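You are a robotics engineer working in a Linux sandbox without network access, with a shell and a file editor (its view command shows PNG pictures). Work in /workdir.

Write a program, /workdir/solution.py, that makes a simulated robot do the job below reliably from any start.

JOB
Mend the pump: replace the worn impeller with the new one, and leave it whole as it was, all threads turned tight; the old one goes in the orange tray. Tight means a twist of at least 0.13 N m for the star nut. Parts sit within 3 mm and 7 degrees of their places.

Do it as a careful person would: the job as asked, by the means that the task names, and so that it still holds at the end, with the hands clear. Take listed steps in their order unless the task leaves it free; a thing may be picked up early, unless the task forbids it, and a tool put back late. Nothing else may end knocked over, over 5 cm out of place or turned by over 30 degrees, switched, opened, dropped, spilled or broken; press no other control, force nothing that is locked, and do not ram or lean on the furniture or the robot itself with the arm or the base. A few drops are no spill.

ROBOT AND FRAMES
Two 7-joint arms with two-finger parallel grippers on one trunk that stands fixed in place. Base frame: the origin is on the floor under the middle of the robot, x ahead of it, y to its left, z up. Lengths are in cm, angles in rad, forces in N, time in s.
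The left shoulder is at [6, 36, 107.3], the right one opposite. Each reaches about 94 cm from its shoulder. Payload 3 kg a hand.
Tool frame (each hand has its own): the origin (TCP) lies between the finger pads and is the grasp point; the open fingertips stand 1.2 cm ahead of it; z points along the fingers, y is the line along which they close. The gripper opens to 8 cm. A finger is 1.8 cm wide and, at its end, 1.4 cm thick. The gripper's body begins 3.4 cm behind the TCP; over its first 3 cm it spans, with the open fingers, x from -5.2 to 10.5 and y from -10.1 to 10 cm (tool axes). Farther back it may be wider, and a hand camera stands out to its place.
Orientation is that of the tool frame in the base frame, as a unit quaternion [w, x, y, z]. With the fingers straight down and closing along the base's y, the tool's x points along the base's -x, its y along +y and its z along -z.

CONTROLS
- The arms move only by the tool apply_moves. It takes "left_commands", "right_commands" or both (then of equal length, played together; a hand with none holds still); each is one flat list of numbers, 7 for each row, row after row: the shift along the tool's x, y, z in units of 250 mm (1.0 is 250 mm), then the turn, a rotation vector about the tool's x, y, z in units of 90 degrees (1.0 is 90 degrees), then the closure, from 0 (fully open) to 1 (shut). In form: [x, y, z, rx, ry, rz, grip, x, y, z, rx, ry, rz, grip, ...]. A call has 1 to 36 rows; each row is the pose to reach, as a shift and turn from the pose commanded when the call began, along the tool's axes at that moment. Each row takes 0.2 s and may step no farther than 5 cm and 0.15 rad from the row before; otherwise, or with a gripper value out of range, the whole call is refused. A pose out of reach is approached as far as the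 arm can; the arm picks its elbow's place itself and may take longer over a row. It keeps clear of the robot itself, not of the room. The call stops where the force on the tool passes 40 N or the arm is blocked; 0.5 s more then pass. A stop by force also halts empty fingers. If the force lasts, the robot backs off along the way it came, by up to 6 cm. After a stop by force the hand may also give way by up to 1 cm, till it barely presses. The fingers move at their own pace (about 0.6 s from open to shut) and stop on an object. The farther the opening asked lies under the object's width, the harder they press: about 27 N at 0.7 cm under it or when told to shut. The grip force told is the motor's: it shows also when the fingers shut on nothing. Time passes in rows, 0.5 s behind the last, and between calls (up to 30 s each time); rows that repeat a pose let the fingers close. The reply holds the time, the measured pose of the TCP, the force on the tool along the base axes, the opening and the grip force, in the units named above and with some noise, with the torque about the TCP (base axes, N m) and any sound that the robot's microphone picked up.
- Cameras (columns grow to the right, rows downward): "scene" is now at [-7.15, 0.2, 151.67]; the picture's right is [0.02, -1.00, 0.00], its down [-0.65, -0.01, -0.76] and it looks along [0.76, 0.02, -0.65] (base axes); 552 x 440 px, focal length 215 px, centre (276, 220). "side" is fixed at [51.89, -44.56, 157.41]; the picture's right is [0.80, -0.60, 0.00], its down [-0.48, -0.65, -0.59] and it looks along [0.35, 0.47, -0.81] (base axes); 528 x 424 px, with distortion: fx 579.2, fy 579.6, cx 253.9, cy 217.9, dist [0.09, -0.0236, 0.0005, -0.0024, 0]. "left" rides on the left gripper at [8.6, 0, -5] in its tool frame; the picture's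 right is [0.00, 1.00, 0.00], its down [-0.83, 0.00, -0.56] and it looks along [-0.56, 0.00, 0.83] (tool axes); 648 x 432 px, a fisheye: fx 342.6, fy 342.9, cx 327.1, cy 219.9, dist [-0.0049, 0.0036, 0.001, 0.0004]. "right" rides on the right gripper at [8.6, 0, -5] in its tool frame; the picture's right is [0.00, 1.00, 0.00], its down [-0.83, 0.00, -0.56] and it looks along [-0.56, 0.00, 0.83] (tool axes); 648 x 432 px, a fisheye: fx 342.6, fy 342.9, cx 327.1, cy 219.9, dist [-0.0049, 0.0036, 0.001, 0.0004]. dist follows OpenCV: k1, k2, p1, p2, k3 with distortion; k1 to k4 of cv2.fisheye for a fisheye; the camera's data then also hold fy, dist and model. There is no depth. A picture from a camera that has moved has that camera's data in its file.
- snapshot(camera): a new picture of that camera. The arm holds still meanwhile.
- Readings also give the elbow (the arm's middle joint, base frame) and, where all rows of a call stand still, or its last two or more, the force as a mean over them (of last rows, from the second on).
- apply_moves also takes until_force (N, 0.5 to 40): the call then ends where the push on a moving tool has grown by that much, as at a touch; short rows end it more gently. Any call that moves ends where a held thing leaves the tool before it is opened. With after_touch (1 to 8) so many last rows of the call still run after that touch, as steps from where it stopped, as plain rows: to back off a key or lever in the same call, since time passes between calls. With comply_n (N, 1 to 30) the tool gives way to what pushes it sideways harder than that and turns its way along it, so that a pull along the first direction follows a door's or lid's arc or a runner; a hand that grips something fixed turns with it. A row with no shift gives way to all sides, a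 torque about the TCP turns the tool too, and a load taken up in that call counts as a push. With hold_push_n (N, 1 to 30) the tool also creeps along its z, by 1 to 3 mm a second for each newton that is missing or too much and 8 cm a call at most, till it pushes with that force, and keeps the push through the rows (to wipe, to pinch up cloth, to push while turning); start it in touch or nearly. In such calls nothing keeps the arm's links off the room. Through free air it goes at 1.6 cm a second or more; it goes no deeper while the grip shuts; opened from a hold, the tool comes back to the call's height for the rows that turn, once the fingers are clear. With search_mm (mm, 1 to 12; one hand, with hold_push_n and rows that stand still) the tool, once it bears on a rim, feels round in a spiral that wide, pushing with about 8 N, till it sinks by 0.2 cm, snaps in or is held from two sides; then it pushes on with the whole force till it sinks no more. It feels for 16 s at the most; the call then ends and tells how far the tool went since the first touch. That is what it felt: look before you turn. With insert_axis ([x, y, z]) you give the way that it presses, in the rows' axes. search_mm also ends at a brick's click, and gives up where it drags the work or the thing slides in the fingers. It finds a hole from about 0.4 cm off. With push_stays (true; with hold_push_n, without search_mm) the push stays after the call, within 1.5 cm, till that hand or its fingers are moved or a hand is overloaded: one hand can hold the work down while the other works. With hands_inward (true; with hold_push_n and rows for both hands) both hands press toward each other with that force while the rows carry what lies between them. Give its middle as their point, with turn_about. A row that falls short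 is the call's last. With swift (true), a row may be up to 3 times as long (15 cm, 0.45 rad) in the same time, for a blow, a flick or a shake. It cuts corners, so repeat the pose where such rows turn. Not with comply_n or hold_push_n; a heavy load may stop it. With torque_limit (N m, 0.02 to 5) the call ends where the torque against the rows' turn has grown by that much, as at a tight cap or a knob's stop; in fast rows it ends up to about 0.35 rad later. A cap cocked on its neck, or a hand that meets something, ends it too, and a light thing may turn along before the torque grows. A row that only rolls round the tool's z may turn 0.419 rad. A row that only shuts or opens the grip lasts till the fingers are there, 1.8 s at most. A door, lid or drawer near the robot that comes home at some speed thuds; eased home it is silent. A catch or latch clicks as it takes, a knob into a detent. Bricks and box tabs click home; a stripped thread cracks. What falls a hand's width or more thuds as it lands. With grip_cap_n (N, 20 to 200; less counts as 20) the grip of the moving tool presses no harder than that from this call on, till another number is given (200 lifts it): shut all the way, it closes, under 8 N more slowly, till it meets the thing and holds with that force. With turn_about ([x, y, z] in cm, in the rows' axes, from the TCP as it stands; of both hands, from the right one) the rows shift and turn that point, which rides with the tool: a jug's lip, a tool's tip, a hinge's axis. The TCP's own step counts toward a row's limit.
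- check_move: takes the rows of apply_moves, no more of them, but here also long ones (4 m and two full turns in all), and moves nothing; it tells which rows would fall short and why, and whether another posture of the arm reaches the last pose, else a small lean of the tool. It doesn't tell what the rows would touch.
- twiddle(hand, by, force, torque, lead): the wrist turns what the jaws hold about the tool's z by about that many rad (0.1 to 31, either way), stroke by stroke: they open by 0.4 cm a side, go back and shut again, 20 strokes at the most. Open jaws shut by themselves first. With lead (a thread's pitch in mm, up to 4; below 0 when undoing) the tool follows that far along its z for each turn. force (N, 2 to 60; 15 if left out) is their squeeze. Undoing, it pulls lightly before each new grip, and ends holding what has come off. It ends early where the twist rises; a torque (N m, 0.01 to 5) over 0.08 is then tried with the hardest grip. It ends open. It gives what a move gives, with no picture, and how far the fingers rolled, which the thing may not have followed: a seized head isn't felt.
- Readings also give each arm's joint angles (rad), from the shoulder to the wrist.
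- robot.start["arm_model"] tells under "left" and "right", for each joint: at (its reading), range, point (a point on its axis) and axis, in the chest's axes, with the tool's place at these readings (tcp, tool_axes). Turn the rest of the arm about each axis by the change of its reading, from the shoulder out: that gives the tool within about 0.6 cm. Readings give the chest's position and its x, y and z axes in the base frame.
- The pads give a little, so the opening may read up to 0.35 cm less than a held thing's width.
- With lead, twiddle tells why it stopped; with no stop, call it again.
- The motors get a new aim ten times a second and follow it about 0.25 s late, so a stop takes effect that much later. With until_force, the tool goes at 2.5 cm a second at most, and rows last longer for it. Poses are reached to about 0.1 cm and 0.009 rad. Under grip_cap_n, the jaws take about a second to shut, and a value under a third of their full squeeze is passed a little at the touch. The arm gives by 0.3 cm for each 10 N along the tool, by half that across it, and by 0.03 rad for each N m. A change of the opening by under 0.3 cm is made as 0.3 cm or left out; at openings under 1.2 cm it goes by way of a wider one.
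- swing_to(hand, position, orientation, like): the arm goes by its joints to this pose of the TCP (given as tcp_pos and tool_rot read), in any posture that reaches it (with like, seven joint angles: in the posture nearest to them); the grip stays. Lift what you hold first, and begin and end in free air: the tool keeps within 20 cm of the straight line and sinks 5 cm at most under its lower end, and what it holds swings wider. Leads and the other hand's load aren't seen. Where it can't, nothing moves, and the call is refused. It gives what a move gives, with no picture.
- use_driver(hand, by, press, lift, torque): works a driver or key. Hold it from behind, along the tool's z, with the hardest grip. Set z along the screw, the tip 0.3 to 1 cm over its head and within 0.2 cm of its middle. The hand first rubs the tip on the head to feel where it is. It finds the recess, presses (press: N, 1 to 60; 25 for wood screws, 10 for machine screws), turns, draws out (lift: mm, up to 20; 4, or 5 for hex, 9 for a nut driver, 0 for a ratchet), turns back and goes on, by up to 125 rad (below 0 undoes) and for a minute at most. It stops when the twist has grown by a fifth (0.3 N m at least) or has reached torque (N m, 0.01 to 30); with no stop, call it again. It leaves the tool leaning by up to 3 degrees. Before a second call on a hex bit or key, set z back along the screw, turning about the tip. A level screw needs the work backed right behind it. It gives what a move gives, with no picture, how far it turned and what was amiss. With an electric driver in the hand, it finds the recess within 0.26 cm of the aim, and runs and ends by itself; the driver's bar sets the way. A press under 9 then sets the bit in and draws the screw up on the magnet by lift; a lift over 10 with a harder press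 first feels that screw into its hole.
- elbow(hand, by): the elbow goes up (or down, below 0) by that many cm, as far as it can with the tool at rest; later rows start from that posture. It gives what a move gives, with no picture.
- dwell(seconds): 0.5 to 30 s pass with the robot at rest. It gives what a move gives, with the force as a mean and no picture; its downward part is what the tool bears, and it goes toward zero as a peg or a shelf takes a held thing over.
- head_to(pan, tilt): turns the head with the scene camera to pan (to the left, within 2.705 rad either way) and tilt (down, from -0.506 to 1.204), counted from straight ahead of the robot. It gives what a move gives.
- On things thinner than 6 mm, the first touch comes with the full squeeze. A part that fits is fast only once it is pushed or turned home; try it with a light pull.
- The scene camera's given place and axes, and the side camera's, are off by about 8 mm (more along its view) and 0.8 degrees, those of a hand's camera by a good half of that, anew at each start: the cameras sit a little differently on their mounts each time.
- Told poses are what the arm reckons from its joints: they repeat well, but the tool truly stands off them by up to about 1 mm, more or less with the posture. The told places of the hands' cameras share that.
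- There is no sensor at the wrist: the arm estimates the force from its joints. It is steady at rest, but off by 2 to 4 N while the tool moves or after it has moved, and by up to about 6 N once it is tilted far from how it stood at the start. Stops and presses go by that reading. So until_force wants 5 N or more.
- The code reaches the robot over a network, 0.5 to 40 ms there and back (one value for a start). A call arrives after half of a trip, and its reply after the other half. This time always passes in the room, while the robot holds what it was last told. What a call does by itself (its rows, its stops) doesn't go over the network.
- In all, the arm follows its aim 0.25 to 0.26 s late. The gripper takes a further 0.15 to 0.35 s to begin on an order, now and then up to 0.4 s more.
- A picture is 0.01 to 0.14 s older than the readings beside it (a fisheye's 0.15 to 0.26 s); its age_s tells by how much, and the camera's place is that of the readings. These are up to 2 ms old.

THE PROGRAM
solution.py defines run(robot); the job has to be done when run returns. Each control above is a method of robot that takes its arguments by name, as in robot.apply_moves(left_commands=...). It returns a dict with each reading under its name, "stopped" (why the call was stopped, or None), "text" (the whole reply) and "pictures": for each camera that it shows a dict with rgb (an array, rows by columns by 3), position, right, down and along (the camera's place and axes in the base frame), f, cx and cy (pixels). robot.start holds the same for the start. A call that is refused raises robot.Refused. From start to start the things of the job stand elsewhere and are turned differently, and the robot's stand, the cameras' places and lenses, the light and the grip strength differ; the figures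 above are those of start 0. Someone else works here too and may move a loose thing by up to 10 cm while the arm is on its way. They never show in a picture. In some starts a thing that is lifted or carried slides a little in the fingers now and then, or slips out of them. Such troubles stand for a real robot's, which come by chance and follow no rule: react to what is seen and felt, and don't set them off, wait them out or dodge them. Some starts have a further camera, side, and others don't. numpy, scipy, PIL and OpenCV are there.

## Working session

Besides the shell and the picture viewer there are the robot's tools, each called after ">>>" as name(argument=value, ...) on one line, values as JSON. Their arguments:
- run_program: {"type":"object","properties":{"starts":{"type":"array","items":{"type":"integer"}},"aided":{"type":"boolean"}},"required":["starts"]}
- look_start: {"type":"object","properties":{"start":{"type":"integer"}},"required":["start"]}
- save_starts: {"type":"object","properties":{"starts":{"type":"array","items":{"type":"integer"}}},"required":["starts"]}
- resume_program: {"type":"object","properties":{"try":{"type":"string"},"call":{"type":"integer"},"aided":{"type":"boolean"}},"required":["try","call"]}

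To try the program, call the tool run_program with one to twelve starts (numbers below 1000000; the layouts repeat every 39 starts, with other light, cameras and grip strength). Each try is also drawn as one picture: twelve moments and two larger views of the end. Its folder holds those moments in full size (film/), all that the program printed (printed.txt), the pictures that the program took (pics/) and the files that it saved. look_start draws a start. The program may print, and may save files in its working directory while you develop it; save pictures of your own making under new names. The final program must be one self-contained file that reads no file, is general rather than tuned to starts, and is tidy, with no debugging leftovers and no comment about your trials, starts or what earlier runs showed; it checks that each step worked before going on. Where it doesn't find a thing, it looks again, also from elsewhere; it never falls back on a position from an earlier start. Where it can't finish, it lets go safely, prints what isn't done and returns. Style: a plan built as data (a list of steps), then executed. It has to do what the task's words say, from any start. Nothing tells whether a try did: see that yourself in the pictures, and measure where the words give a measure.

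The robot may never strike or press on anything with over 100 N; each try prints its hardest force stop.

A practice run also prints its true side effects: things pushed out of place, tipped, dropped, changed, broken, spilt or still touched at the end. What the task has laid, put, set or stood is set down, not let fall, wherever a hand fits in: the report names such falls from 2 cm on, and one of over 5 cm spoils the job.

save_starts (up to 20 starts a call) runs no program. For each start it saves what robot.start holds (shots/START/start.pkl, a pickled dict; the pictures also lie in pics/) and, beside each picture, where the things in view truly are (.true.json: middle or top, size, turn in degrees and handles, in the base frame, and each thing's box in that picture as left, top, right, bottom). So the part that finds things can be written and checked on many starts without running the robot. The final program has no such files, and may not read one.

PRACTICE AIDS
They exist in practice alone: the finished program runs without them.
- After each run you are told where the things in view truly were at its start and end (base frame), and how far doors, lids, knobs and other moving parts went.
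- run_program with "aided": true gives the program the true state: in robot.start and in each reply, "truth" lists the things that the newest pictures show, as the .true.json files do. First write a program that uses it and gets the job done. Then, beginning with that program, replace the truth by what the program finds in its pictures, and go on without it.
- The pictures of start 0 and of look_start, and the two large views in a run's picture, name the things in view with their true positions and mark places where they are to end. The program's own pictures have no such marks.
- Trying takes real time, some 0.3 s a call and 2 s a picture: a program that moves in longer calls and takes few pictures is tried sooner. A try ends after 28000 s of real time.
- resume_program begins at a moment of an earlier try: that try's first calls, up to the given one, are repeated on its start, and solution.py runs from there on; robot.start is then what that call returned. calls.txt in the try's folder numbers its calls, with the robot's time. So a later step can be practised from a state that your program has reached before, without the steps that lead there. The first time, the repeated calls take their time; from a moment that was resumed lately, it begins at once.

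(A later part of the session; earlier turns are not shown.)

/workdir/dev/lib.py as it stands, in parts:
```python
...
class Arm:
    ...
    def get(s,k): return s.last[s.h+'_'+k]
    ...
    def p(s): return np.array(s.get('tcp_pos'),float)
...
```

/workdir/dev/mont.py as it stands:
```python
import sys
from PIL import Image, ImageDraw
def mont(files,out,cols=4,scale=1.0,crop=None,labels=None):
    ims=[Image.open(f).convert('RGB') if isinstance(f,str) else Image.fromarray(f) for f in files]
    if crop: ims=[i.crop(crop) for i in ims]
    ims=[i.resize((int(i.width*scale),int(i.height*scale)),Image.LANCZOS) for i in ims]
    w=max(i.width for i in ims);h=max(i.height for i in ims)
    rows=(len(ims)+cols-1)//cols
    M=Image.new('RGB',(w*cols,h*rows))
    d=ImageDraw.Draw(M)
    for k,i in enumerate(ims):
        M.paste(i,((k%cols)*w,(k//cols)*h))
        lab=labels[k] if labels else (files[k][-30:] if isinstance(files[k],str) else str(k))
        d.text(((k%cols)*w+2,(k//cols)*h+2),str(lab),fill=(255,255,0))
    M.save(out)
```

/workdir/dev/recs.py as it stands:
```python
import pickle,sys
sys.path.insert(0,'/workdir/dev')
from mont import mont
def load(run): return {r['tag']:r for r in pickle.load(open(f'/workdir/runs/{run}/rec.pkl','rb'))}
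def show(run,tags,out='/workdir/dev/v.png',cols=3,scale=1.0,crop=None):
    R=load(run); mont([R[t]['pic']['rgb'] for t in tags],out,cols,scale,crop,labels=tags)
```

```bash
cd /workdir; cat runs/014_start1/printed.txt | grep -v "^\[\]" | grep -v "^\['stops so far" | sed 's/stopped in row \([0-9]*\) (left hand): the force on the tool changed.*/TOUCH/; s/(left hand): //; s/; the commanded pose.*//; s/ z \[[^]]*\]//; s/; *p motor/; M/; s/tar nut //g; s/housing/H/; s/  */ /g; s/gf [0-9.]* //; s/, .stops so far[^]]*//' | cut -c1-230 | head -230
```

```text
grip t 441.9 p [77.97, 37.01, 79.22] F [-3.9, 1.5, 1.0] T [-0.11, -0.35, 0.08] gap 2.95 stop None
hous search t 455.1 p [76.92, 16.0, 83.88] F [0.9, 0.3, -0.5] T [-0.02, -0.22, 0.01] gap 2.95 stop stopped in row 2 it sank and bears again, or is held from two sides
['the left tool went since the first touch: [-0.17, -0.01, 0.06]']
 rt50 H [76.5, 16.0, 82.1] -90.0 1; [66.1, 43.0, 75.8] 55.0 0; [65.9, 38.5, 75.8] 88.0 0; [66.1, 34.0, 75.8] 153.0 0; M [77.1, 16.0, 79.2] -90.0 0;
hous seat t 456.4 p [76.92, 15.99, 83.86] F [-0.9, 0.2, -0.1] T [-0.05, -0.16, 0.03] gap 2.95 stop TOUCH
 rt53 H [76.5, 16.0, 82.1] -90.0 1; [66.1, 43.0, 75.8] 55.0 0; [65.9, 38.5, 75.8] 88.0 0; [66.1, 34.0, 75.8] 153.0 0; M [77.1, 16.0, 79.2] -90.0 0;
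 rt60 H [76.6, 16.0, 82.0] -90.0 0; [66.1, 43.0, 75.8] 55.0 0; [65.9, 38.5, 75.8] 88.0 0; [66.1, 34.0, 75.8] 153.0 0; M [77.1, 16.0, 79.2] -90.0 0;
grip t 466.9 p [66.04, 34.03, 76.6] F [1.4, -0.5, 0.0] T [0.19, 0.12, 0.04] gap 1.98 stop None
nut off (0, 0) t 479.1 p [74.65, 12.53, 84.68] F [-1.3, 0.4, 1.0] T [-0.16, -0.13, -0.01] gap 1.98 stop TOUCH
 rt95 H [76.6, 16.0, 82.0] -90.0 0; [66.1, 43.0, 75.8] 55.0 0; [65.9, 38.5, 75.8] 88.0 0; [74.7, 12.5, 83.9] 77.0 0; M [77.1, 16.0, 79.2] -90.0 0;
nut off (0.1, 0) t 483.8 p [74.75, 12.55, 84.77] F [-1.5, -0.2, 2.5] T [0.06, -0.15, 0.07] gap 1.98 stop TOUCH
 rt105 H [76.6, 16.0, 82.0] -90.0 0; [66.1, 43.0, 75.8] 55.0 0; [65.9, 38.5, 75.8] 88.0 0; [74.8, 12.5, 84.0] 76.0 0; M [77.1, 16.0, 79.2] -90.0 0;
nut off (0.2, 0) t 488.3 p [74.89, 12.54, 84.79] F [-0.8, -0.3, 1.6] T [-0.05, -0.15, 0.13] gap 1.98 stop TOUCH
 rt115 H [76.6, 16.0, 82.0] -90.0 0; [66.1, 43.0, 75.8] 55.0 0; [65.9, 38.5, 75.8] 88.0 0; [74.9, 12.5, 84.0] 76.0 0; M [77.1, 16.0, 79.2] -90.0 0;
nut off (-0.1, 0) t 492.9 p [74.55, 12.54, 84.65] F [-0.2, -0.6, 0.7] T [0.12, 0.01, 0.09] gap 1.98 stop TOUCH
 rt126 H [76.5, 16.0, 82.0] -90.0 0; [66.1, 43.0, 75.8] 55.0 0; [65.9, 38.5, 75.8] 88.0 0; [74.6, 12.5, 83.9] 76.0 0; M [77.1, 16.0, 79.2] -90.0 0;
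nut off (-0.2, 0) t 498.0 p [74.55, 12.55, 84.37] F [-0.9, 0.0, 2.1] T [-0.06, -0.21, 0.16] gap 1.98 stop TOUCH
 rt139 H [76.5, 16.0, 82.0] -90.0 0; [66.1, 43.0, 75.8] 55.0 0; [65.9, 38.5, 75.8] 88.0 0; [74.6, 12.5, 83.6] 76.0 0; M [77.1, 16.0, 79.2] -90.0 0;
nut off (0, 0.1) t 503.3 p [74.58, 12.56, 84.36] F [0.8, 1.4, 0.7] T [-0.25, 0.11, 0.05] gap 1.98 stop TOUCH
 rt152 H [76.5, 16.0, 82.0] -90.0 0; [66.1, 43.0, 75.8] 55.0 0; [65.9, 38.5, 75.8] 88.0 0; [74.6, 12.5, 83.6] 75.0 0; M [77.1, 16.0, 79.2] -90.0 0;
nut off (0, 0.2) t 508.0 p [74.62, 12.67, 84.71] F [-1.6, 0.8, 0.8] T [-0.03, -0.15, 0.07] gap 1.98 stop TOUCH
 rt163 H [76.5, 15.9, 82.0] -90.0 0; [66.1, 43.0, 75.8] 55.0 0; [65.9, 38.5, 75.8] 88.0 0; [74.6, 12.6, 83.9] 75.0 2; M [77.1, 15.9, 79.2] -90.0 0;
nut off (0, -0.1) t 512.5 p [74.6, 12.5, 84.67] F [-3.0, -0.6, 0.0] T [0.05, -0.43, 0.17] gap 1.96 stop TOUCH
 rt175 H [76.5, 15.9, 82.0] -90.0 0; [66.1, 43.0, 75.8] 55.0 0; [65.9, 38.5, 75.8] 88.0 0; [74.6, 12.5, 83.9] 75.0 0; M [77.1, 15.9, 79.2] -90.0 0;
nut off (0, -0.2) t 516.9 p [74.65, 12.24, 84.81] F [-1.3, 0.5, 2.8] T [0.12, -0.25, 0.05] gap 1.96 stop TOUCH
 rt184 H [76.5, 15.9, 82.0] -90.0 0; [66.1, 43.0, 75.8] 55.0 0; [65.9, 38.5, 75.8] 88.0 0; [74.7, 12.2, 84.0] 75.0 0; M [77.1, 15.9, 79.2] -90.0 0;
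nut touch t 521.6 p [74.57, 12.52, 84.36] F [-3.7, -1.2, 2.1] T [0.25, -0.43, -0.07] gap 1.96 stop TOUCH
 rt194 H [76.5, 15.9, 82.0] -90.0 0; [66.1, 43.0, 75.8] 55.0 0; [65.9, 38.5, 75.8] 88.0 0; [74.6, 12.5, 83.6] 74.0 0; M [77.1, 15.9, 79.2] -90.0 0;
strokes 0 t 526.2 p [74.62, 12.47, 84.43] F [-2.2, 0.9, 0.8] T [-0.18, -0.21, 0.12] gap 2.46 stop None
 rt207 H [76.5, 15.9, 82.0] -90.0 0; [66.1, 43.0, 75.8] 55.0 0; [65.9, 38.5, 75.8] 88.0 0; [74.6, 12.5, 83.6] -22.0 0; M [77.1, 15.9, 79.2] -90.0 0;
strokes 1 t 530.2 p [74.58, 12.56, 84.33] F [-2.4, -0.5, 1.5] T [0.02, -0.24, 0.2] gap 2.42 stop None
 rt218 H [76.5, 15.9, 82.0] -90.0 0; [66.1, 43.0, 75.8] 55.0 0; [65.9, 38.5, 75.8] 88.0 0; [74.6, 12.5, 83.5] -119.0 0; M [77.1, 15.9, 79.2] -90.0 0;
strokes 2 t 534.1 p [74.64, 12.49, 84.32] F [-4.6, 2.2, -0.6] T [-0.17, -0.45, 0.01] gap 2.44 stop None
 rt226 H [76.5, 15.9, 82.0] -90.0 0; [66.1, 43.0, 75.8] 55.0 0; [65.9, 38.5, 75.8] 88.0 0; [74.6, 12.5, 83.5] 145.0 0; M [77.1, 15.9, 79.2] -90.0 0;
strokes 3 t 544.2 p [74.62, 12.67, 84.32] F [0.3, -0.2, -1.2] T [0.09, -0.08, 0.08] gap 2.46 stop None
 rt249 H [76.5, 16.0, 82.0] -90.0 0; [66.1, 43.0, 75.8] 55.0 0; [65.9, 38.5, 75.8] 88.0 0; [74.6, 12.5, 83.4] -146.0 0; M [77.1, 16.0, 79.2] -90.0 0;
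strokes 4 t 554.7 p [74.65, 12.52, 84.28] F [-3.0, 1.0, 0.5] T [-0.08, -0.36, -0.02] gap 2.49 stop None
 rt276 H [76.5, 15.9, 82.0] -90.0 0; [66.1, 43.0, 75.8] 55.0 0; [65.9, 38.5, 75.8] 88.0 0; [74.6, 12.5, 83.4] -76.0 0; M [77.1, 15.9, 79.2] -90.0 0;
strokes 5 t 566.7 p [74.54, 12.57, 84.11] F [-3.0, -1.6, 0.6] T [0.17, -0.51, 0.1] gap 2.42 stop None
 rt309 H [76.5, 15.9, 82.0] -90.0 0; [66.1, 43.0, 75.8] 55.0 0; [65.9, 38.5, 75.8] 88.0 0; [74.6, 12.5, 83.3] -6.0 0; M [77.0, 15.9, 79.2] -90.0 0;
strokes 6 t 577.0 p [74.64, 12.51, 84.23] F [-2.7, -1.2, 0.1] T [0.06, -0.32, -0.08] gap 2.4 stop None
 rt340 H [76.5, 15.9, 82.0] -90.0 0; [66.1, 43.0, 75.8] 55.0 0; [65.9, 38.5, 75.8] 88.0 0; [74.6, 12.5, 83.3] 65.0 0; M [77.1, 15.9, 79.2] -90.0 0;
strokes 7 t 589.4 p [74.56, 12.61, 83.98] F [-3.0, 0.0, 0.2] T [-0.01, -0.27, -0.17] gap 2.42 stop None
 rt379 H [76.5, 15.9, 82.0] -90.0 0; [66.1, 43.0, 75.8] 55.0 0; [65.9, 38.5, 75.8] 88.0 0; [74.6, 12.5, 83.2] 137.0 0; M [77.0, 15.9, 79.2] -90.0 0;
strokes 8 t 600.2 p [74.64, 12.45, 83.98] F [-0.1, 0.9, -0.5] T [-0.04, -0.03, 0.07] gap 2.42 stop None
 rt404 H [76.5, 15.9, 82.0] -90.0 0; [66.1, 43.0, 75.8] 55.0 0; [65.9, 38.5, 75.8] 88.0 0; [74.6, 12.5, 83.1] -153.0 0; M [77.1, 15.9, 79.2] -90.0 0;
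strokes 9 t 606.2 p [74.58, 12.63, 83.89] F [-1.8, -1.4, 0.0] T [0.08, -0.34, 0.01] gap 2.46 stop stopped in row 16 the torque grew by the amount asked
 rt419 H [76.6, 16.0, 82.0] -89.0 0; [66.1, 43.0, 75.8] 55.0 0; [65.9, 38.5, 75.8] 88.0 0; [74.6, 12.5, 83.1] 31.0 0; M [77.1, 16.0, 79.2] -90.0 0;
dwell t 607.8 p [74.55, 12.52, 83.92] F [-1.3, -1.1, 0.2] T [0.11, -0.16, 0.1] gap 2.46 stop None
dwell t 609.4 p [74.55, 12.52, 83.92] F [-1.3, -1.1, 0.2] T [0.11, -0.15, 0.09] gap 2.46 stop None
dwell t 610.9 p [74.55, 12.52, 83.92] F [-1.3, -1.0, 0.2] T [0.1, -0.15, 0.09] gap 2.46 stop None
dwell open t 613.1 p [74.55, 12.51, 83.92] F [-1.3, -1.0, 0.2] T [0.11, -0.14, 0.09] gap 2.46 stop None
dwell open t 614.7 p [74.55, 12.52, 83.92] F [-1.3, -1.1, 0.1] T [0.11, -0.16, 0.09] gap 2.46 stop None
 rt430 H [76.6, 16.0, 82.0] -89.0 0; [66.1, 43.0, 75.8] 55.0 0; [65.9, 38.5, 75.8] 88.0 0; [74.6, 12.5, 83.1] 31.0 0; M [77.1, 16.0, 79.2] -90.0 0;
before t 619.7 p [74.63, 12.53, 83.9] F [-2.3, -0.9, 1.3] T [0.07, -0.05, 0.16] gap 1.98 stop None
tq 0.2 yaw -7.8 t 621.2 p [74.65, 12.61, 83.88] F [-1.1, -0.6, -0.8] T [0.03, -0.26, -0.01] gap 1.94 stop stopped in row 5 the torque grew by the amount asked
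 rt448 H [76.6, 16.0, 82.0] -90.0 0; [66.1, 43.0, 75.8] 55.0 0; [65.9, 38.5, 75.8] 88.0 0; [74.6, 12.6, 83.1] 31.0 0; M [77.1, 16.0, 79.2] -90.0 0;
after t 622.8 p [74.65, 12.61, 83.88] F [-1.1, -1.2, -0.8] T [0.05, -0.22, 0.06] gap 1.94 stop None
before t 627.5 p [74.61, 12.5, 83.84] F [-1.7, -1.2, -0.5] T [0.04, -0.1, 0.0] gap 1.98 stop None
tq 0.3 yaw -8.9 t 629.5 p [74.64, 12.62, 83.81] F [-0.9, -0.5, 0.6] T [0.11, -0.03, -0.05] gap 1.94 stop stopped in row 5 the torque grew by the amount asked
 rt476 H [76.6, 16.0, 82.0] -90.0 0; [66.1, 43.0, 75.8] 55.0 0; [65.9, 38.5, 75.8] 88.0 0; [74.6, 12.6, 83.1] 30.0 0; M [77.1, 16.0, 79.2] -90.0 0;
after t 631.1 p [74.64, 12.62, 83.81] F [-0.5, -1.0, 0.2] T [0.13, -0.07, 0.03] gap 1.94 stop None
before t 636.2 p [74.59, 12.55, 83.88] F [-2.0, -0.3, 0.0] T [0.06, -0.18, 0.03] gap 1.98 stop None
tq 0.45 yaw -16.8 t 639.4 p [74.57, 12.54, 83.88] F [-3.7, 1.2, 0.4] T [-0.04, -0.23, 0.06] gap 1.94 stop stopped in row 9 the torque grew by the amount asked
 rt510 H [76.6, 16.0, 82.0] -90.0 0; [66.1, 43.0, 75.8] 55.0 0; [65.9, 38.5, 75.8] 88.0 0; [74.6, 12.6, 83.1] 25.0 0; M [77.1, 16.0, 79.2] -91.0 0;
after t 640.9 p [74.57, 12.55, 83.88] F [-2.6, -0.3, -1.1] T [-0.16, -0.26, 0.09] gap 1.94 stop None
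before t 646.0 p [74.58, 12.55, 83.86] F [-3.1, -0.3, -2.4] T [0.0, -0.11, 0.06] gap 2.0 stop None
tq 0.7 yaw -39.7 t 651.4 p [74.58, 12.55, 83.86] F [-3.9, 2.6, -0.5] T [-0.17, 0.06, 0.37] gap 2.0 stop None
 rt552 H [76.6, 16.0, 82.0] -90.0 0; [66.1, 43.0, 75.8] 55.0 0; [65.9, 38.5, 75.8] 88.0 0; [74.6, 12.6, 83.1] 22.0 0; M [77.1, 16.0, 79.2] -91.0 0;
after t 652.9 p [74.59, 12.54, 83.86] F [-3.7, 2.5, -0.6] T [-0.19, 0.06, 0.34] gap 2.0 stop None
before t 658.7 p [74.62, 12.54, 83.84] F [-2.3, -0.9, 0.2] T [0.08, -0.14, 0.0] gap 2.0 stop None
tq 1.0 yaw -39.6 t 663.2 p [74.61, 12.54, 83.83] F [-5.0, -1.9, 1.1] T [0.37, -0.05, 0.38] gap 2.0 stop None
 rt588 H [76.6, 16.0, 82.0] -90.0 0; [66.1, 43.0, 75.8] 55.0 0; [65.9, 38.5, 75.8] 88.0 0; [74.6, 12.6, 83.1] 20.0 0; M [77.1, 16.0, 79.2] -91.0 0;
after t 664.7 p [74.62, 12.54, 83.83] F [-4.0, -1.9, 0.8] T [0.33, -0.05, 0.32] gap 2.0 stop None
before t 670.6 p [74.62, 12.47, 83.84] F [-3.7, 0.0, -1.4] T [-0.01, -0.4, 0.09] gap 2.0 stop None
tq 2.0 yaw -39.4 t 674.8 p [74.63, 12.56, 83.85] F [-1.5, -0.3, -0.4] T [-0.28, -0.43, 0.3] gap 2.0 stop None
 rt622 H [76.6, 16.0, 82.0] -90.0 0; [66.1, 43.0, 75.8] 55.0 0; [65.9, 38.5, 75.8] 88.0 0; [74.6, 12.6, 83.1] 19.0 0; M [77.1, 16.0, 79.2] -91.0 0;
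after t 676.3 p [74.63, 12.56, 83.85] F [-2.8, 1.5, 0.3] T [-0.15, -0.41, 0.18] gap 2.0 stop None
grip t 688.2 p [65.94, 38.47, 76.55] F [0.2, 1.5, 1.2] T [-0.03, 0.01, 0.14] gap 2.0 stop None
nut search t 700.8 p [74.65, 19.44, 84.27] F [-2.6, -1.4, 2.3] T [0.4, -0.21, 0.21] gap 2.0 stop stopped in row 2 it sank and bears again, or is held from two sides
['the left tool went since the first touch: [-0.13, -0.06, -0.35]']
 rt678 H [76.6, 16.0, 82.0] -90.0 0; [66.1, 43.0, 75.8] 55.0 0; [74.7, 19.5, 83.6] 81.0 0; [74.6, 12.6, 83.1] 20.0 0; M [77.1, 16.0, 79.2] -90.0 0;
strokes 0 t 703.8 p [74.73, 19.48, 84.23] F [-1.1, -0.2, -0.7] T [0.06, 0.03, 0.0] gap 2.42 stop None
 rt689 H [76.6, 16.0, 82.0] -90.0 0; [66.1, 43.0, 75.8] 55.0 0; [74.6, 19.5, 83.6] -15.0 0; [74.6, 12.6, 83.1] 20.0 0; M [77.1, 16.0, 79.2] -90.0 0;
strokes 1 t 708.5 p [74.69, 19.43, 84.33] F [-0.6, -1.0, 0.7] T [0.13, -0.15, 0.21] gap 2.46 stop None
 rt698 H [76.6, 16.0, 82.0] -90.0 0; [66.1, 43.0, 75.8] 55.0 0; [74.6, 19.5, 83.5] -111.0 0; [74.6, 12.6, 83.1] 20.0 0; M [77.1, 16.0, 79.2] -90.0 0;
strokes 2 t 712.6 p [74.66, 19.44, 84.29] F [-1.5, -0.6, -0.9] T [0.08, -0.18, 0.03] gap 2.44 stop None
 rt705 H [76.6, 16.0, 82.0] -89.0 0; [66.1, 43.0, 75.8] 55.0 0; [74.6, 19.4, 83.5] 152.0 0; [74.6, 12.5, 83.1] 20.0 0; M [77.1, 16.0, 79.2] -89.0 0;
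strokes 3 t 722.5 p [74.59, 19.51, 84.2] F [-2.2, -1.1, 0.2] T [0.16, -0.26, 0.07] gap 2.44 stop None
 rt724 H [76.5, 16.0, 82.0] -90.0 0; [66.1, 43.0, 75.8] 55.0 0; [74.6, 19.5, 83.4] -138.0 0; [74.6, 12.6, 83.1] 20.0 0; M [77.1, 16.0, 79.2] -90.0 0;
strokes 4 t 733.1 p [74.64, 19.32, 84.11] F [-0.4, 2.0, 0.7] T [-0.18, -0.08, 0.09] gap 2.44 stop None
 rt749 H [76.6, 16.0, 82.0] -90.0 0; [66.1, 43.0, 75.8] 55.0 0; [74.6, 19.5, 83.4] -68.0 0; [74.6, 12.6, 83.1] 20.0 0; M [77.1, 16.0, 79.2] -90.0 0;
strokes 5 t 743.2 p [74.7, 19.44, 84.16] F [-0.3, 0.4, 1.4] T [0.01, -0.08, -0.13] gap 2.44 stop None
 rt773 H [76.6, 16.0, 82.0] -90.0 0; [66.1, 43.0, 75.8] 55.0 0; [74.6, 19.5, 83.3] 6.0 0; [74.6, 12.6, 83.1] 20.0 0; M [77.1, 16.0, 79.2] -90.0 0;
strokes 6 t 753.6 p [74.6, 19.46, 83.97] F [-3.1, -0.2, -1.2] T [0.06, -0.42, 0.06] gap 2.44 stop None
 rt801 H [76.5, 16.0, 82.0] -90.0 0; [66.1, 43.0, 75.8] 55.0 0; [74.6, 19.4, 83.3] 78.0 0; [74.6, 12.6, 83.1] 20.0 0; M [77.1, 16.0, 79.2] -90.0 0;
strokes 7 t 767.1 p [74.68, 19.44, 83.97] F [0.1, -0.4, -2.2] T [0.01, -0.06, 0.11] gap 2.42 stop None
 rt832 H [76.6, 16.0, 82.0] -90.0 0; [66.1, 43.0, 75.8] 55.0 0; [74.6, 19.5, 83.2] 149.0 0; [74.6, 12.6, 83.1] 20.0 0; M [77.1, 16.0, 79.2] -90.0 0;
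strokes 8 t 777.6 p [74.69, 19.47, 83.9] F [-0.8, -0.7, 1.2] T [0.01, -0.06, 0.05] gap 2.42 stop None
 rt859 H [76.5, 16.0, 82.0] -90.0 0; [66.1, 43.0, 75.8] 55.0 0; [74.6, 19.5, 83.1] -140.0 0; [74.6, 12.6, 83.1] 20.0 0; M [77.1, 16.0, 79.2] -90.0 0;
strokes 9 t 785.4 p [74.65, 19.48, 83.82] F [-2.4, -0.3, 0.8] T [0.09, -0.36, -0.03] gap 2.46 stop stopped in row 16 the torque grew by the amount asked
 rt881 H [76.6, 16.0, 82.0] -89.0 0; [66.1, 43.0, 75.8] 55.0 0; [74.6, 19.4, 83.1] 53.0 0; [74.7, 12.5, 83.1] 21.0 0; M [77.1, 16.0, 79.2] -89.0 0;
dwell t 787.0 p [74.64, 19.44, 83.8] F [-2.6, -1.3, 0.8] T [0.25, -0.31, -0.08] gap 2.46 stop None
dwell t 788.5 p [74.64, 19.44, 83.8] F [-2.7, -1.2, 0.7] T [0.24, -0.31, -0.08] gap 2.46 stop None
dwell t 790.1 p [74.64, 19.43, 83.8] F [-2.7, -1.3, 0.7] T [0.23, -0.31, -0.08] gap 2.46 stop None
dwell open t 792.3 p [74.64, 19.43, 83.8] F [-2.6, -1.3, 0.7] T [0.23, -0.31, -0.08] gap 2.46 stop None
dwell open t 793.9 p [74.64, 19.43, 83.8] F [-2.6, -1.3, 0.7] T [0.23, -0.3, -0.08] gap 2.46 stop None
 rt893 H [76.6, 16.0, 82.0] -89.0 0; [66.1, 43.0, 75.8] 55.0 0; [74.6, 19.4, 83.1] 53.0 0; [74.7, 12.5, 83.1] 21.0 0; M [77.1, 16.0, 79.2] -89.0 0;
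twiddle 0.15 t 808.0 p [74.62, 19.39, 83.9] F [-2.4, 1.1, 1.4] T [-0.09, -0.22, 0.04] gap 3.26 stop the twist at the wrist rose to the torque asked for
 rt926 H [76.6, 16.0, 82.0] -90.0 0; [66.1, 43.0, 75.8] 55.0 0; [74.6, 19.4, 83.1] 52.0 0; [74.6, 12.5, 83.1] 20.0 0; M [77.1, 16.0, 79.2] -90.0 0;
twiddle 0.25 t 815.2 p [74.62, 19.49, 83.88] F [-1.4, -1.1, 0.3] T [0.12, -0.08, 0.17] gap 3.23 stop None
 rt946 H [76.6, 16.0, 82.0] -90.0 0; [66.1, 43.0, 75.8] 55.0 0; [74.7, 19.4, 83.1] 51.0 0; [74.6, 12.6, 83.1] 19.0 0; M [77.1, 16.0, 79.2] -91.0 0;
twiddle 0.4 t 823.0 p [74.65, 19.43, 83.85] F [-0.5, 2.3, -0.9] T [-0.25, -0.24, -0.02] gap 3.23 stop None
 rt966 H [76.6, 16.0, 82.0] -90.0 0; [66.1, 43.0, 75.8] 55.0 0; [74.7, 19.4, 83.1] 51.0 0; [74.6, 12.6, 83.1] 19.0 0; M [77.1, 16.0, 79.2] -91.0 0;
grip t 831.5 p [66.06, 42.98, 76.52] F [-1.7, 0.4, 1.0] T [-0.06, -0.37, 0.02] gap 2.0 stop None
nut touch t 841.9 p [81.28, 15.92, 84.65] F [-1.4, -0.5, 1.7] T [0.03, -0.11, 0.13] gap 2.0 stop TOUCH
 rt1007 H [76.6, 16.0, 82.0] -90.0 0; [81.4, 16.0, 84.0] 103.0 0; [74.7, 19.4, 83.1] 51.0 0; [74.6, 12.6, 83.1] 19.0 0; M [77.1, 16.0, 79.2] -91.0 0;
strokes 0 t 844.9 p [81.27, 15.94, 84.6] F [-1.5, 0.6, 0.7] T [0.07, -0.21, 0.0] gap 2.42 stop None
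 rt1015 H [76.6, 16.0, 82.0] -90.0 0; [81.2, 15.9, 83.6] 10.0 0; [74.7, 19.4, 83.1] 51.0 0; [74.6, 12.6, 83.1] 19.0 0; M [77.1, 16.0, 79.2] -91.0 0;
strokes 1 t 848.7 p [81.22, 16.04, 84.66] F [-4.1, 1.4, -2.1] T [0.04, -0.55, 0.06] gap 2.42 stop None
 rt1023 H [76.6, 16.0, 82.0] -90.0 0; [81.2, 16.0, 83.6] -85.0 0; [74.6, 19.5, 83.1] 52.0 0; [74.6, 12.6, 83.1] 20.0 0; M [77.1, 16.0, 79.2] -90.0 0;
strokes 2 t 853.2 p [81.2, 15.97, 84.7] F [-2.8, 0.4, 2.8] T [0.08, -0.47, 0.01] gap 2.49 stop None
 rt1031 H [76.6, 16.0, 82.0] -90.0 0; [81.2, 16.0, 83.5] 178.0 0; [74.6, 19.5, 83.1] 52.0 0; [74.6, 12.6, 83.1] 20.0 0; M [77.1, 16.0, 79.2] -90.0 0;
strokes 3 t 863.3 p [81.26, 16.03, 84.65] F [-1.1, 0.7, 0.5] T [-0.07, -0.01, 0.14] gap 2.49 stop None
 rt1050 H [76.6, 16.0, 82.0] -90.0 0; [81.2, 16.0, 83.5] -111.0 0; [74.6, 19.4, 83.1] 51.0 0; [74.6, 12.6, 83.1] 20.0 0; M [77.1, 16.0, 79.2] -90.0 0;
strokes 4 t 874.7 p [81.18, 15.94, 84.43] F [-2.8, -0.4, 0.9] T [0.02, -0.46, 0.11] gap 2.49 stop None
 rt1067 H [76.6, 16.0, 82.0] -90.0 0; [81.2, 15.9, 83.4] -38.0 0; [74.6, 19.4, 83.1] 51.0 0; [74.6, 12.6, 83.1] 19.0 0; M [77.1, 16.0, 79.2] -91.0 0;
strokes 5 t 886.1 p [81.21, 15.91, 84.44] F [-1.9, -1.5, -1.6] T [0.4, -0.18, 0.05] gap 2.49 stop None
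 rt1090 H [76.6, 16.0, 82.0] -90.0 0; [81.2, 16.0, 83.3] 34.0 0; [74.6, 19.5, 83.1] 51.0 0; [74.6, 12.6, 83.1] 20.0 0; M [77.1, 16.0, 79.2] -90.0 0;
strokes 6 t 897.0 p [81.27, 16.1, 84.42] F [-2.3, 1.5, 0.7] T [-0.09, -0.31, 0.12] gap 2.46 stop None
 rt1110 H [76.6, 16.0, 82.0] -90.0 0; [81.2, 16.0, 83.3] 105.0 0; [74.6, 19.5, 83.1] 52.0 0; [74.6, 12.6, 83.1] 20.0 0; M [77.1, 16.0, 79.2] -90.0 0;
strokes 7 t 907.1 p [81.17, 15.93, 84.36] F [-0.5, 2.1, -0.9] T [-0.06, 0.03, -0.05] gap 2.49 stop None
 rt1126 H [76.6, 16.0, 82.0] -90.0 0; [81.2, 15.9, 83.2] 176.0 0; [74.7, 19.4, 83.1] 51.0 0; [74.6, 12.6, 83.1] 19.0 0; M [77.1, 16.0, 79.2] -90.0 0;
strokes 8 t 918.0 p [81.28, 16.0, 84.37] F [-1.4, -0.2, 1.2] T [-0.16, -0.2, 0.14] gap 2.46 stop None
 rt1147 H [76.6, 16.0, 82.0] -90.0 0; [81.3, 16.0, 83.1] -113.0 0; [74.7, 19.5, 83.1] 51.0 0; [74.6, 12.6, 83.1] 20.0 0; M [77.1, 16.0, 79.2] -90.0 0;
strokes 9 t 928.7 p [81.11, 15.95, 84.15] F [-1.1, 0.2, -0.3] T [0.01, -0.17, 0.01] gap 2.46 stop None
 rt1170 H [76.6, 16.0, 82.0] -90.0 0; [81.2, 15.9, 83.1] -34.0 0; [74.7, 19.4, 83.1] 51.0 0; [74.6, 12.6, 83.1] 19.0 0; M [77.1, 16.0, 79.2] -91.0 0;
strokes 10 t 931.0 p [81.33, 16.06, 84.2] F [-1.8, 0.6, 0.0] T [0.14, -0.12, 0.01] gap 2.0 stop stopped in row 4 the torque grew by the amount asked
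 rt1177 H [76.6, 16.0, 82.0] -89.0 0; [81.2, 16.0, 83.1] -35.0 0; [74.6, 19.4, 83.1] 52.0 0; [74.7, 12.5, 83.1] 21.0 0; M [77.1, 16.0, 79.2] -89.0 0;
dwell t 932.6 p [81.34, 16.03, 84.2] F [-1.3, 1.6, 0.0] T [0.18, -0.08, 0.04] gap 1.98 stop None
dwell t 934.2 p [81.34, 16.02, 84.2] F [-1.3, 1.5, 0.0] T [0.18, -0.08, 0.04] gap 1.98 stop None
dwell t 935.7 p [81.34, 16.01, 84.2] F [-1.1, 1.5, -0.1] T [0.19, -0.1, 0.0] gap 1.98 stop None
dwell open t 938.4 p [81.33, 15.96, 84.22] F [-1.2, -0.9, 0.2] T [0.12, -0.17, 0.01] gap 2.49 stop None
dwell open t 939.9 p [81.33, 15.96, 84.22] F [-1.3, -0.9, 0.2] T [0.11, -0.18, 0.01] gap 2.49 stop None
 rt1199 H [76.6, 16.0, 82.0] -90.0 0; [81.2, 16.0, 83.1] -35.0 0; [74.6, 19.4, 83.1] 52.0 0; [74.6, 12.5, 83.1] 20.0 0; M [77.1, 16.0, 79.2] -90.0 0;
before t 943.7 p [81.22, 15.96, 83.84] F [-1.9, 0.6, 0.4] T [-0.01, -0.02, -0.11] gap 2.0 stop None
tq 0.3 yaw -2.2 t 944.7 p [81.23, 15.96, 83.84] F [-2.9, 0.5, -0.2] T [0.21, -0.28, 0.03] gap 2.0 stop stopped in row 3 the torque grew by the amount asked
 rt1212 H [76.6, 16.0, 82.0] -90.0 0; [81.2, 16.0, 83.1] -35.0 0; [74.6, 19.4, 83.1] 52.0 0; [74.6, 12.5, 83.1] 20.0 0; M [77.1, 16.0, 79.2] -90.0 0;
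after t 946.2 p [81.23, 15.96, 83.84] F [-2.9, 1.9, -0.2] T [0.22, -0.29, 0.13] gap 2.0 stop None
before t 951.3 p [81.28, 15.99, 83.85] F [0.6, -1.0, -0.3] T [0.17, -0.04, -0.03] gap 2.0 stop None
tq 0.3 yaw -3.2 t 952.4 p [81.21, 15.93, 83.86] F [-2.2, 2.0, 1.8] T [-0.34, 0.13, -0.05] gap 2.0 stop stopped in row 3 the torque grew by the amount asked
 rt1233 H [76.5, 15.9, 82.0] -90.0 0; [81.2, 15.9, 83.1] -35.0 0; [74.6, 19.4, 83.1] 52.0 0; [74.6, 12.5, 83.1] 20.0 0; M [77.1, 15.9, 79.2] -90.0 0;
after t 953.9 p [81.21, 15.93, 83.86] F [-2.6, 2.3, 1.3] T [-0.32, 0.13, 0.0] gap 2.0 stop None
before t 959.0 p [81.22, 15.94, 83.87] F [-0.7, -0.2, 1.3] T [-0.08, -0.14, 0.0] gap 2.0 stop None
tq 0.3 yaw -4.6 t 960.2 p [81.23, 15.94, 83.87] F [-0.1, 0.7, 0.2] T [-0.05, 0.06, -0.09] gap 2.0 stop stopped in row 3 the torque grew by the amount asked
 rt1251 H [76.5, 15.9, 82.0] -90.0 0; [81.2, 15.9, 83.1] -35.0 0; [74.6, 19.4, 83.1] 52.0 0; [74.6, 12.5, 83.1] 20.0 0; M [77.1, 15.9, 79.2] -90.0 0;
after t 961.8 p [81.23, 15.94, 83.87] F [-0.5, 1.3, 0.2] T [-0.07, 0.07, 0.0] gap 2.0 stop None
before t 967.0 p [81.24, 15.96, 83.86] F [-0.4, 1.3, 0.8] T [-0.27, -0.08, 0.09] gap 2.0 stop None
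tq 0.3 yaw -1.2 t 968.0 p [81.25, 15.96, 83.86] F [-1.4, 1.2, 1.7] T [-0.28, -0.24, -0.24] gap 2.0 stop stopped in row 3 the torque grew by the amount asked
 rt1271 H [76.5, 16.0, 82.0] -90.0 0; [81.2, 16.0, 83.1] -35.0 0; [74.6, 19.4, 83.1] 52.0 0; [74.6, 12.5, 83.1] 20.0 0; M [77.1, 16.0, 79.2] -90.0 0;
after t 969.5 p [81.25, 15.97, 83.86] F [-1.2, 2.3, 1.2] T [-0.2, -0.27, -0.11] gap 2.0 stop None
```

```bash
cd /workdir; python -c "
import sys; sys.path.insert(0,'dev')
from recs import *
import numpy as np
A=load('013_start1'); B=load('014_start1'); C=load('012_start18'); print(list(B))
def cr(r,b): return r['pic']['rgb'][b[1]:b[3],b[0]:b[2]]
ims=[cr(A['housing held'],(160,120,480,432)),cr(C['y-70'],(160,80,480,392)),cr(C['no nuts'],(160,80,480,392)),cr(A['new on'],(160,120,480,432)),cr(B['nut0 over'],(160,120,480,432)),cr(C['bare0'],(160,120,480,432))]
ims=[np.clip((i/255.)**0.75*255,0,255).astype('uint8') for i in ims]
mont(ims,'dev/v.png',3,2.0)
"
```

```text
['housing above', 'housing held', 'housing in', 'housing on', 'nut0 above', 'nut0 held', 'nut0 over', 'nut0 set', 'nut0 tight', 'nut0 done', 'nut1 above', 'nut1 held', 'nut1 over', 'nut1 set', 'nut1 tight', 'nut1 done', 'nut2 above', 'nut2 held', 'nut2 over', 'nut2 set', 'nut2 tight', 'nut2 done']
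```

View /workdir/dev/v.png

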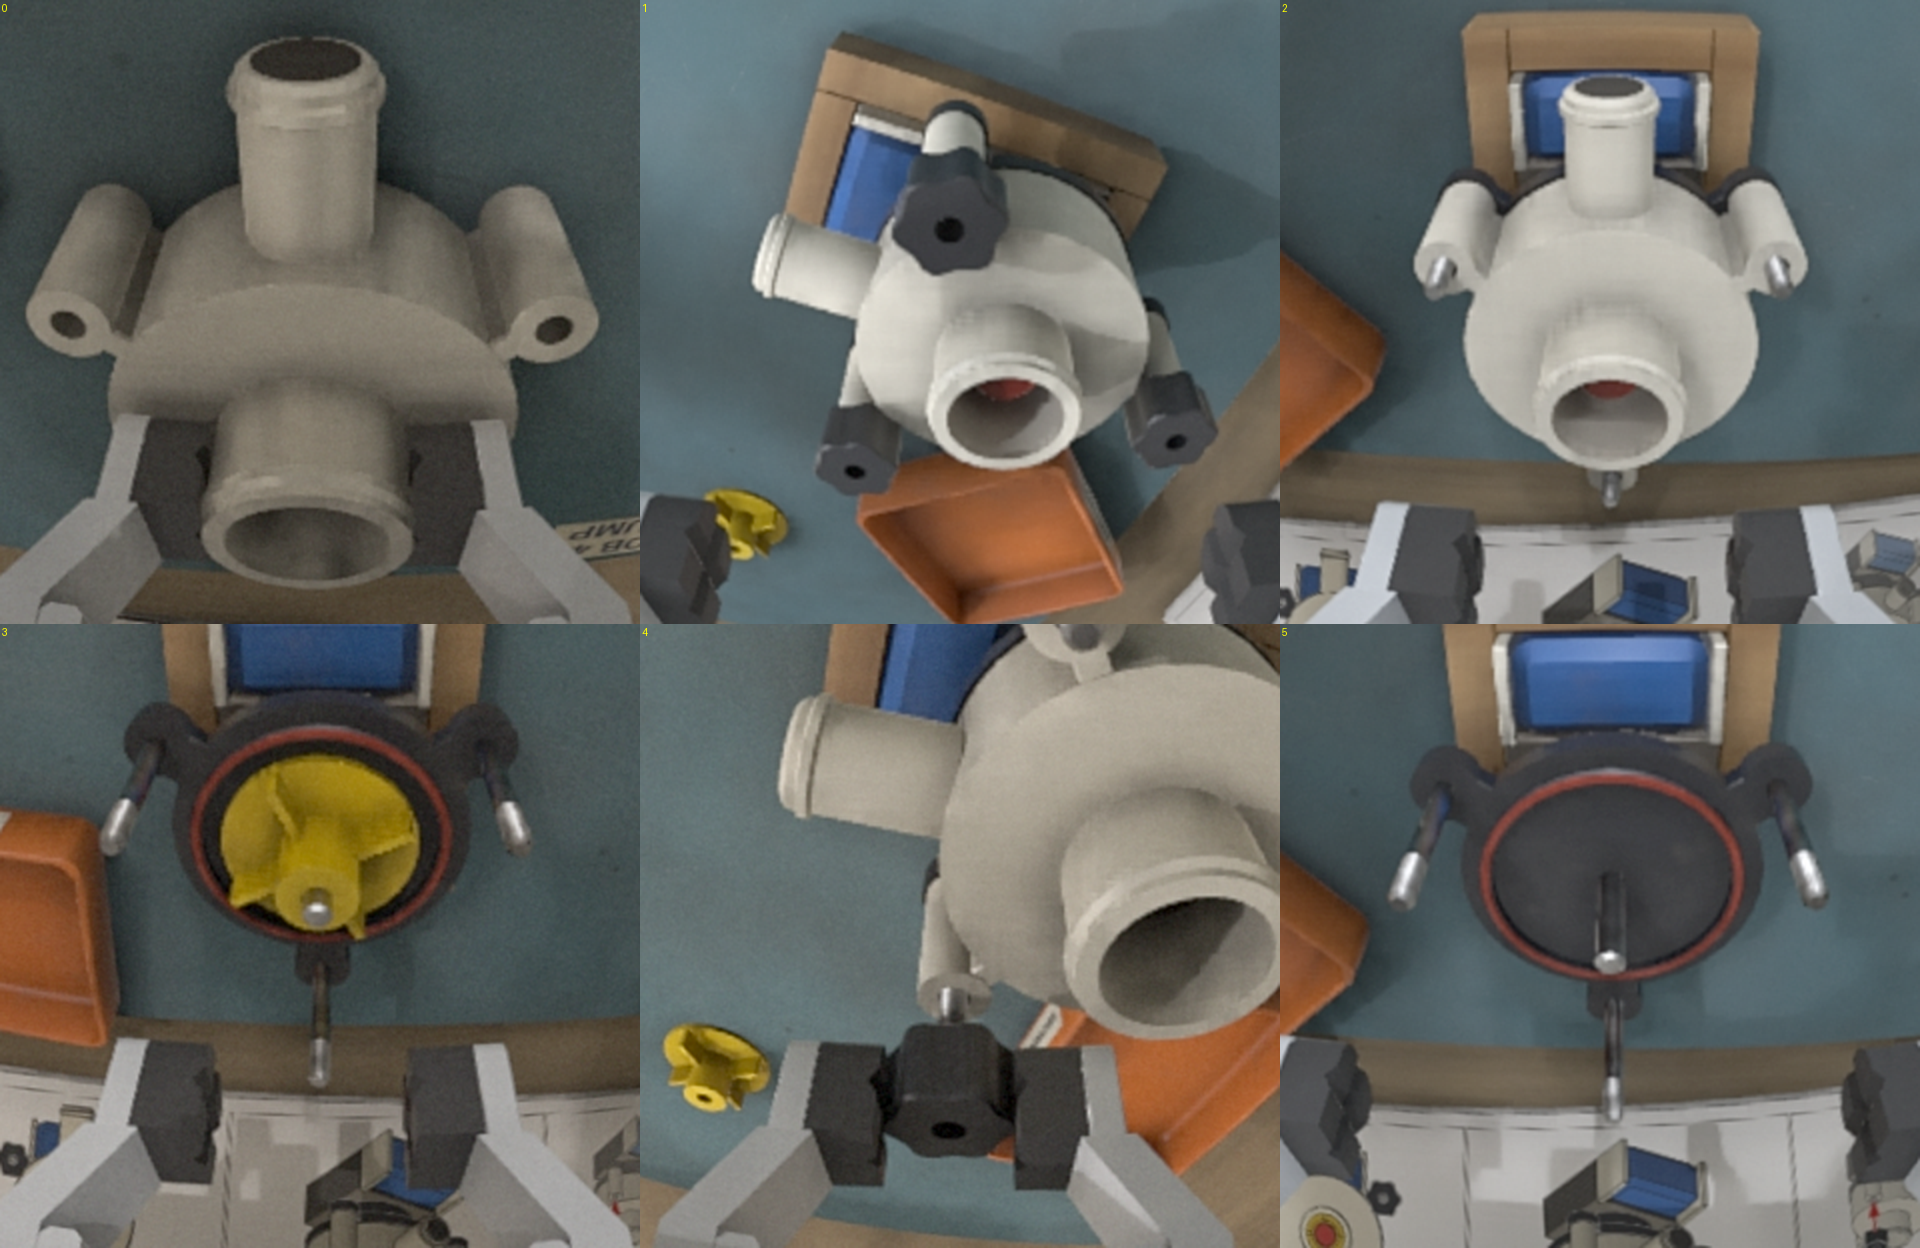

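```bash
cd /workdir; python - <<'EOF'
import pickle,json,numpy as np,glob
s=pickle.load(open('shots/0/start.pkl','rb'))
m=s['arm_model']['left']
print(m if not isinstance(m,dict) else {k:v for k,v in m.items()})
print(s.keys())
rows=[]
for n in range(39):
    T={}
    for f in glob.glob(f'shots/{n}/**/*.true.json',recursive=True):
        t=json.load(open(f)); t=t if isinstance(t,list) else t.get('things',t)
        for o in t: T[o['name']]=o
    c=np.array(T['pump housing']['centre'][:2])+[0.5,0]; ni=np.array(T['new impeller']['centre'][:2]); tr=np.array(T['orange tray']['centre'][:2])
    D=lambda p,y: np.hypot(p[0]-6,p[1]-y)
    print(n,c,'new',np.round(ni-c,1),'%.0f'%D(ni,36),'tray',np.round(tr-c,1),T['orange tray']['yaw'],'L%.0f R%.0f'%(D(tr,36),D(tr,-36)))
EOF
```

```text
{'at': [0.12584, -0.35029, 0.13771, 2.40349, 0.05341, 1.08577, 0.23021], 'range': [[-2.86234, 2.86234], [-1.72788, 1.72788], [-2.86234, 2.86234], [0.10472, 3.03687], [-2.86234, 2.86234], [-0.57596, 3.12414], [-3.64774, 2.07694]], 'point': [[6.0, 36.0, 0.0], [6.0, 36.0, 0.0], [-4.76, 37.36, 29.68], [2.71, 35.27, 32.49], [39.43, 26.21, 21.87], [39.43, 26.21, 21.87], [48.0, 24.2, 11.17]], 'axis': [[0.0, 0.0, -1.0], [0.1255, 0.9921, 0.0], [0.3404, -0.0431, -0.9393], [0.2522, 0.9665, 0.0471], [-0.8613, 0.202, 0.4662], [0.2283, 0.9736, -0.0001], [0.0, 0.0001, 1.0]], 'slides': [False, False, False, False, False, False, False], 'tcp': [48.0, 24.2, 1.17], 'tool_axes': [[-1.0, 0.0002, 0.0], [0.0002, 1.0, -0.0001], [0.0, -0.0001, -1.0]]}
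dict_keys(['stopped', 'text', 'time_s', 'left_tcp_pos', 'left_tool_rot', 'left_force', 'left_torque', 'left_finger_gap', 'left_grasp_force', 'left_joint angles', 'left_elbow', 'right_tcp_pos', 'right_tool_rot', 'right_force', 'right_torque', 'right_finger_gap', 'right_grasp_force', 'right_joint angles', 'right_elbow', 'chest position', 'chest axes', 'head pan, tilt', 'pictures', 'arm_model'])
0 [77.  1.] new [ 2.4 11.8] 77 tray [  4.5 -19.5] -90.0 L93 R78Traceback (most recent call last):
  File "<stdin>", line 12, in <module>
KeyError: 'orange tray'
```

```bash
cd /workdir; python - <<'EOF'
import pickle,sys
sys.path.insert(0,'dev')
from mont import mont
ims=[];lab=[]
for n in range(0,39,2):
    s=pickle.load(open(f'shots/{n}/start.pkl','rb')); ims.append(s['pictures']['left']['rgb']); lab.append(str(n))
mont(ims,'dev/v.png',5,0.6,labels=lab)
EOF
```

```text
(no output)
```

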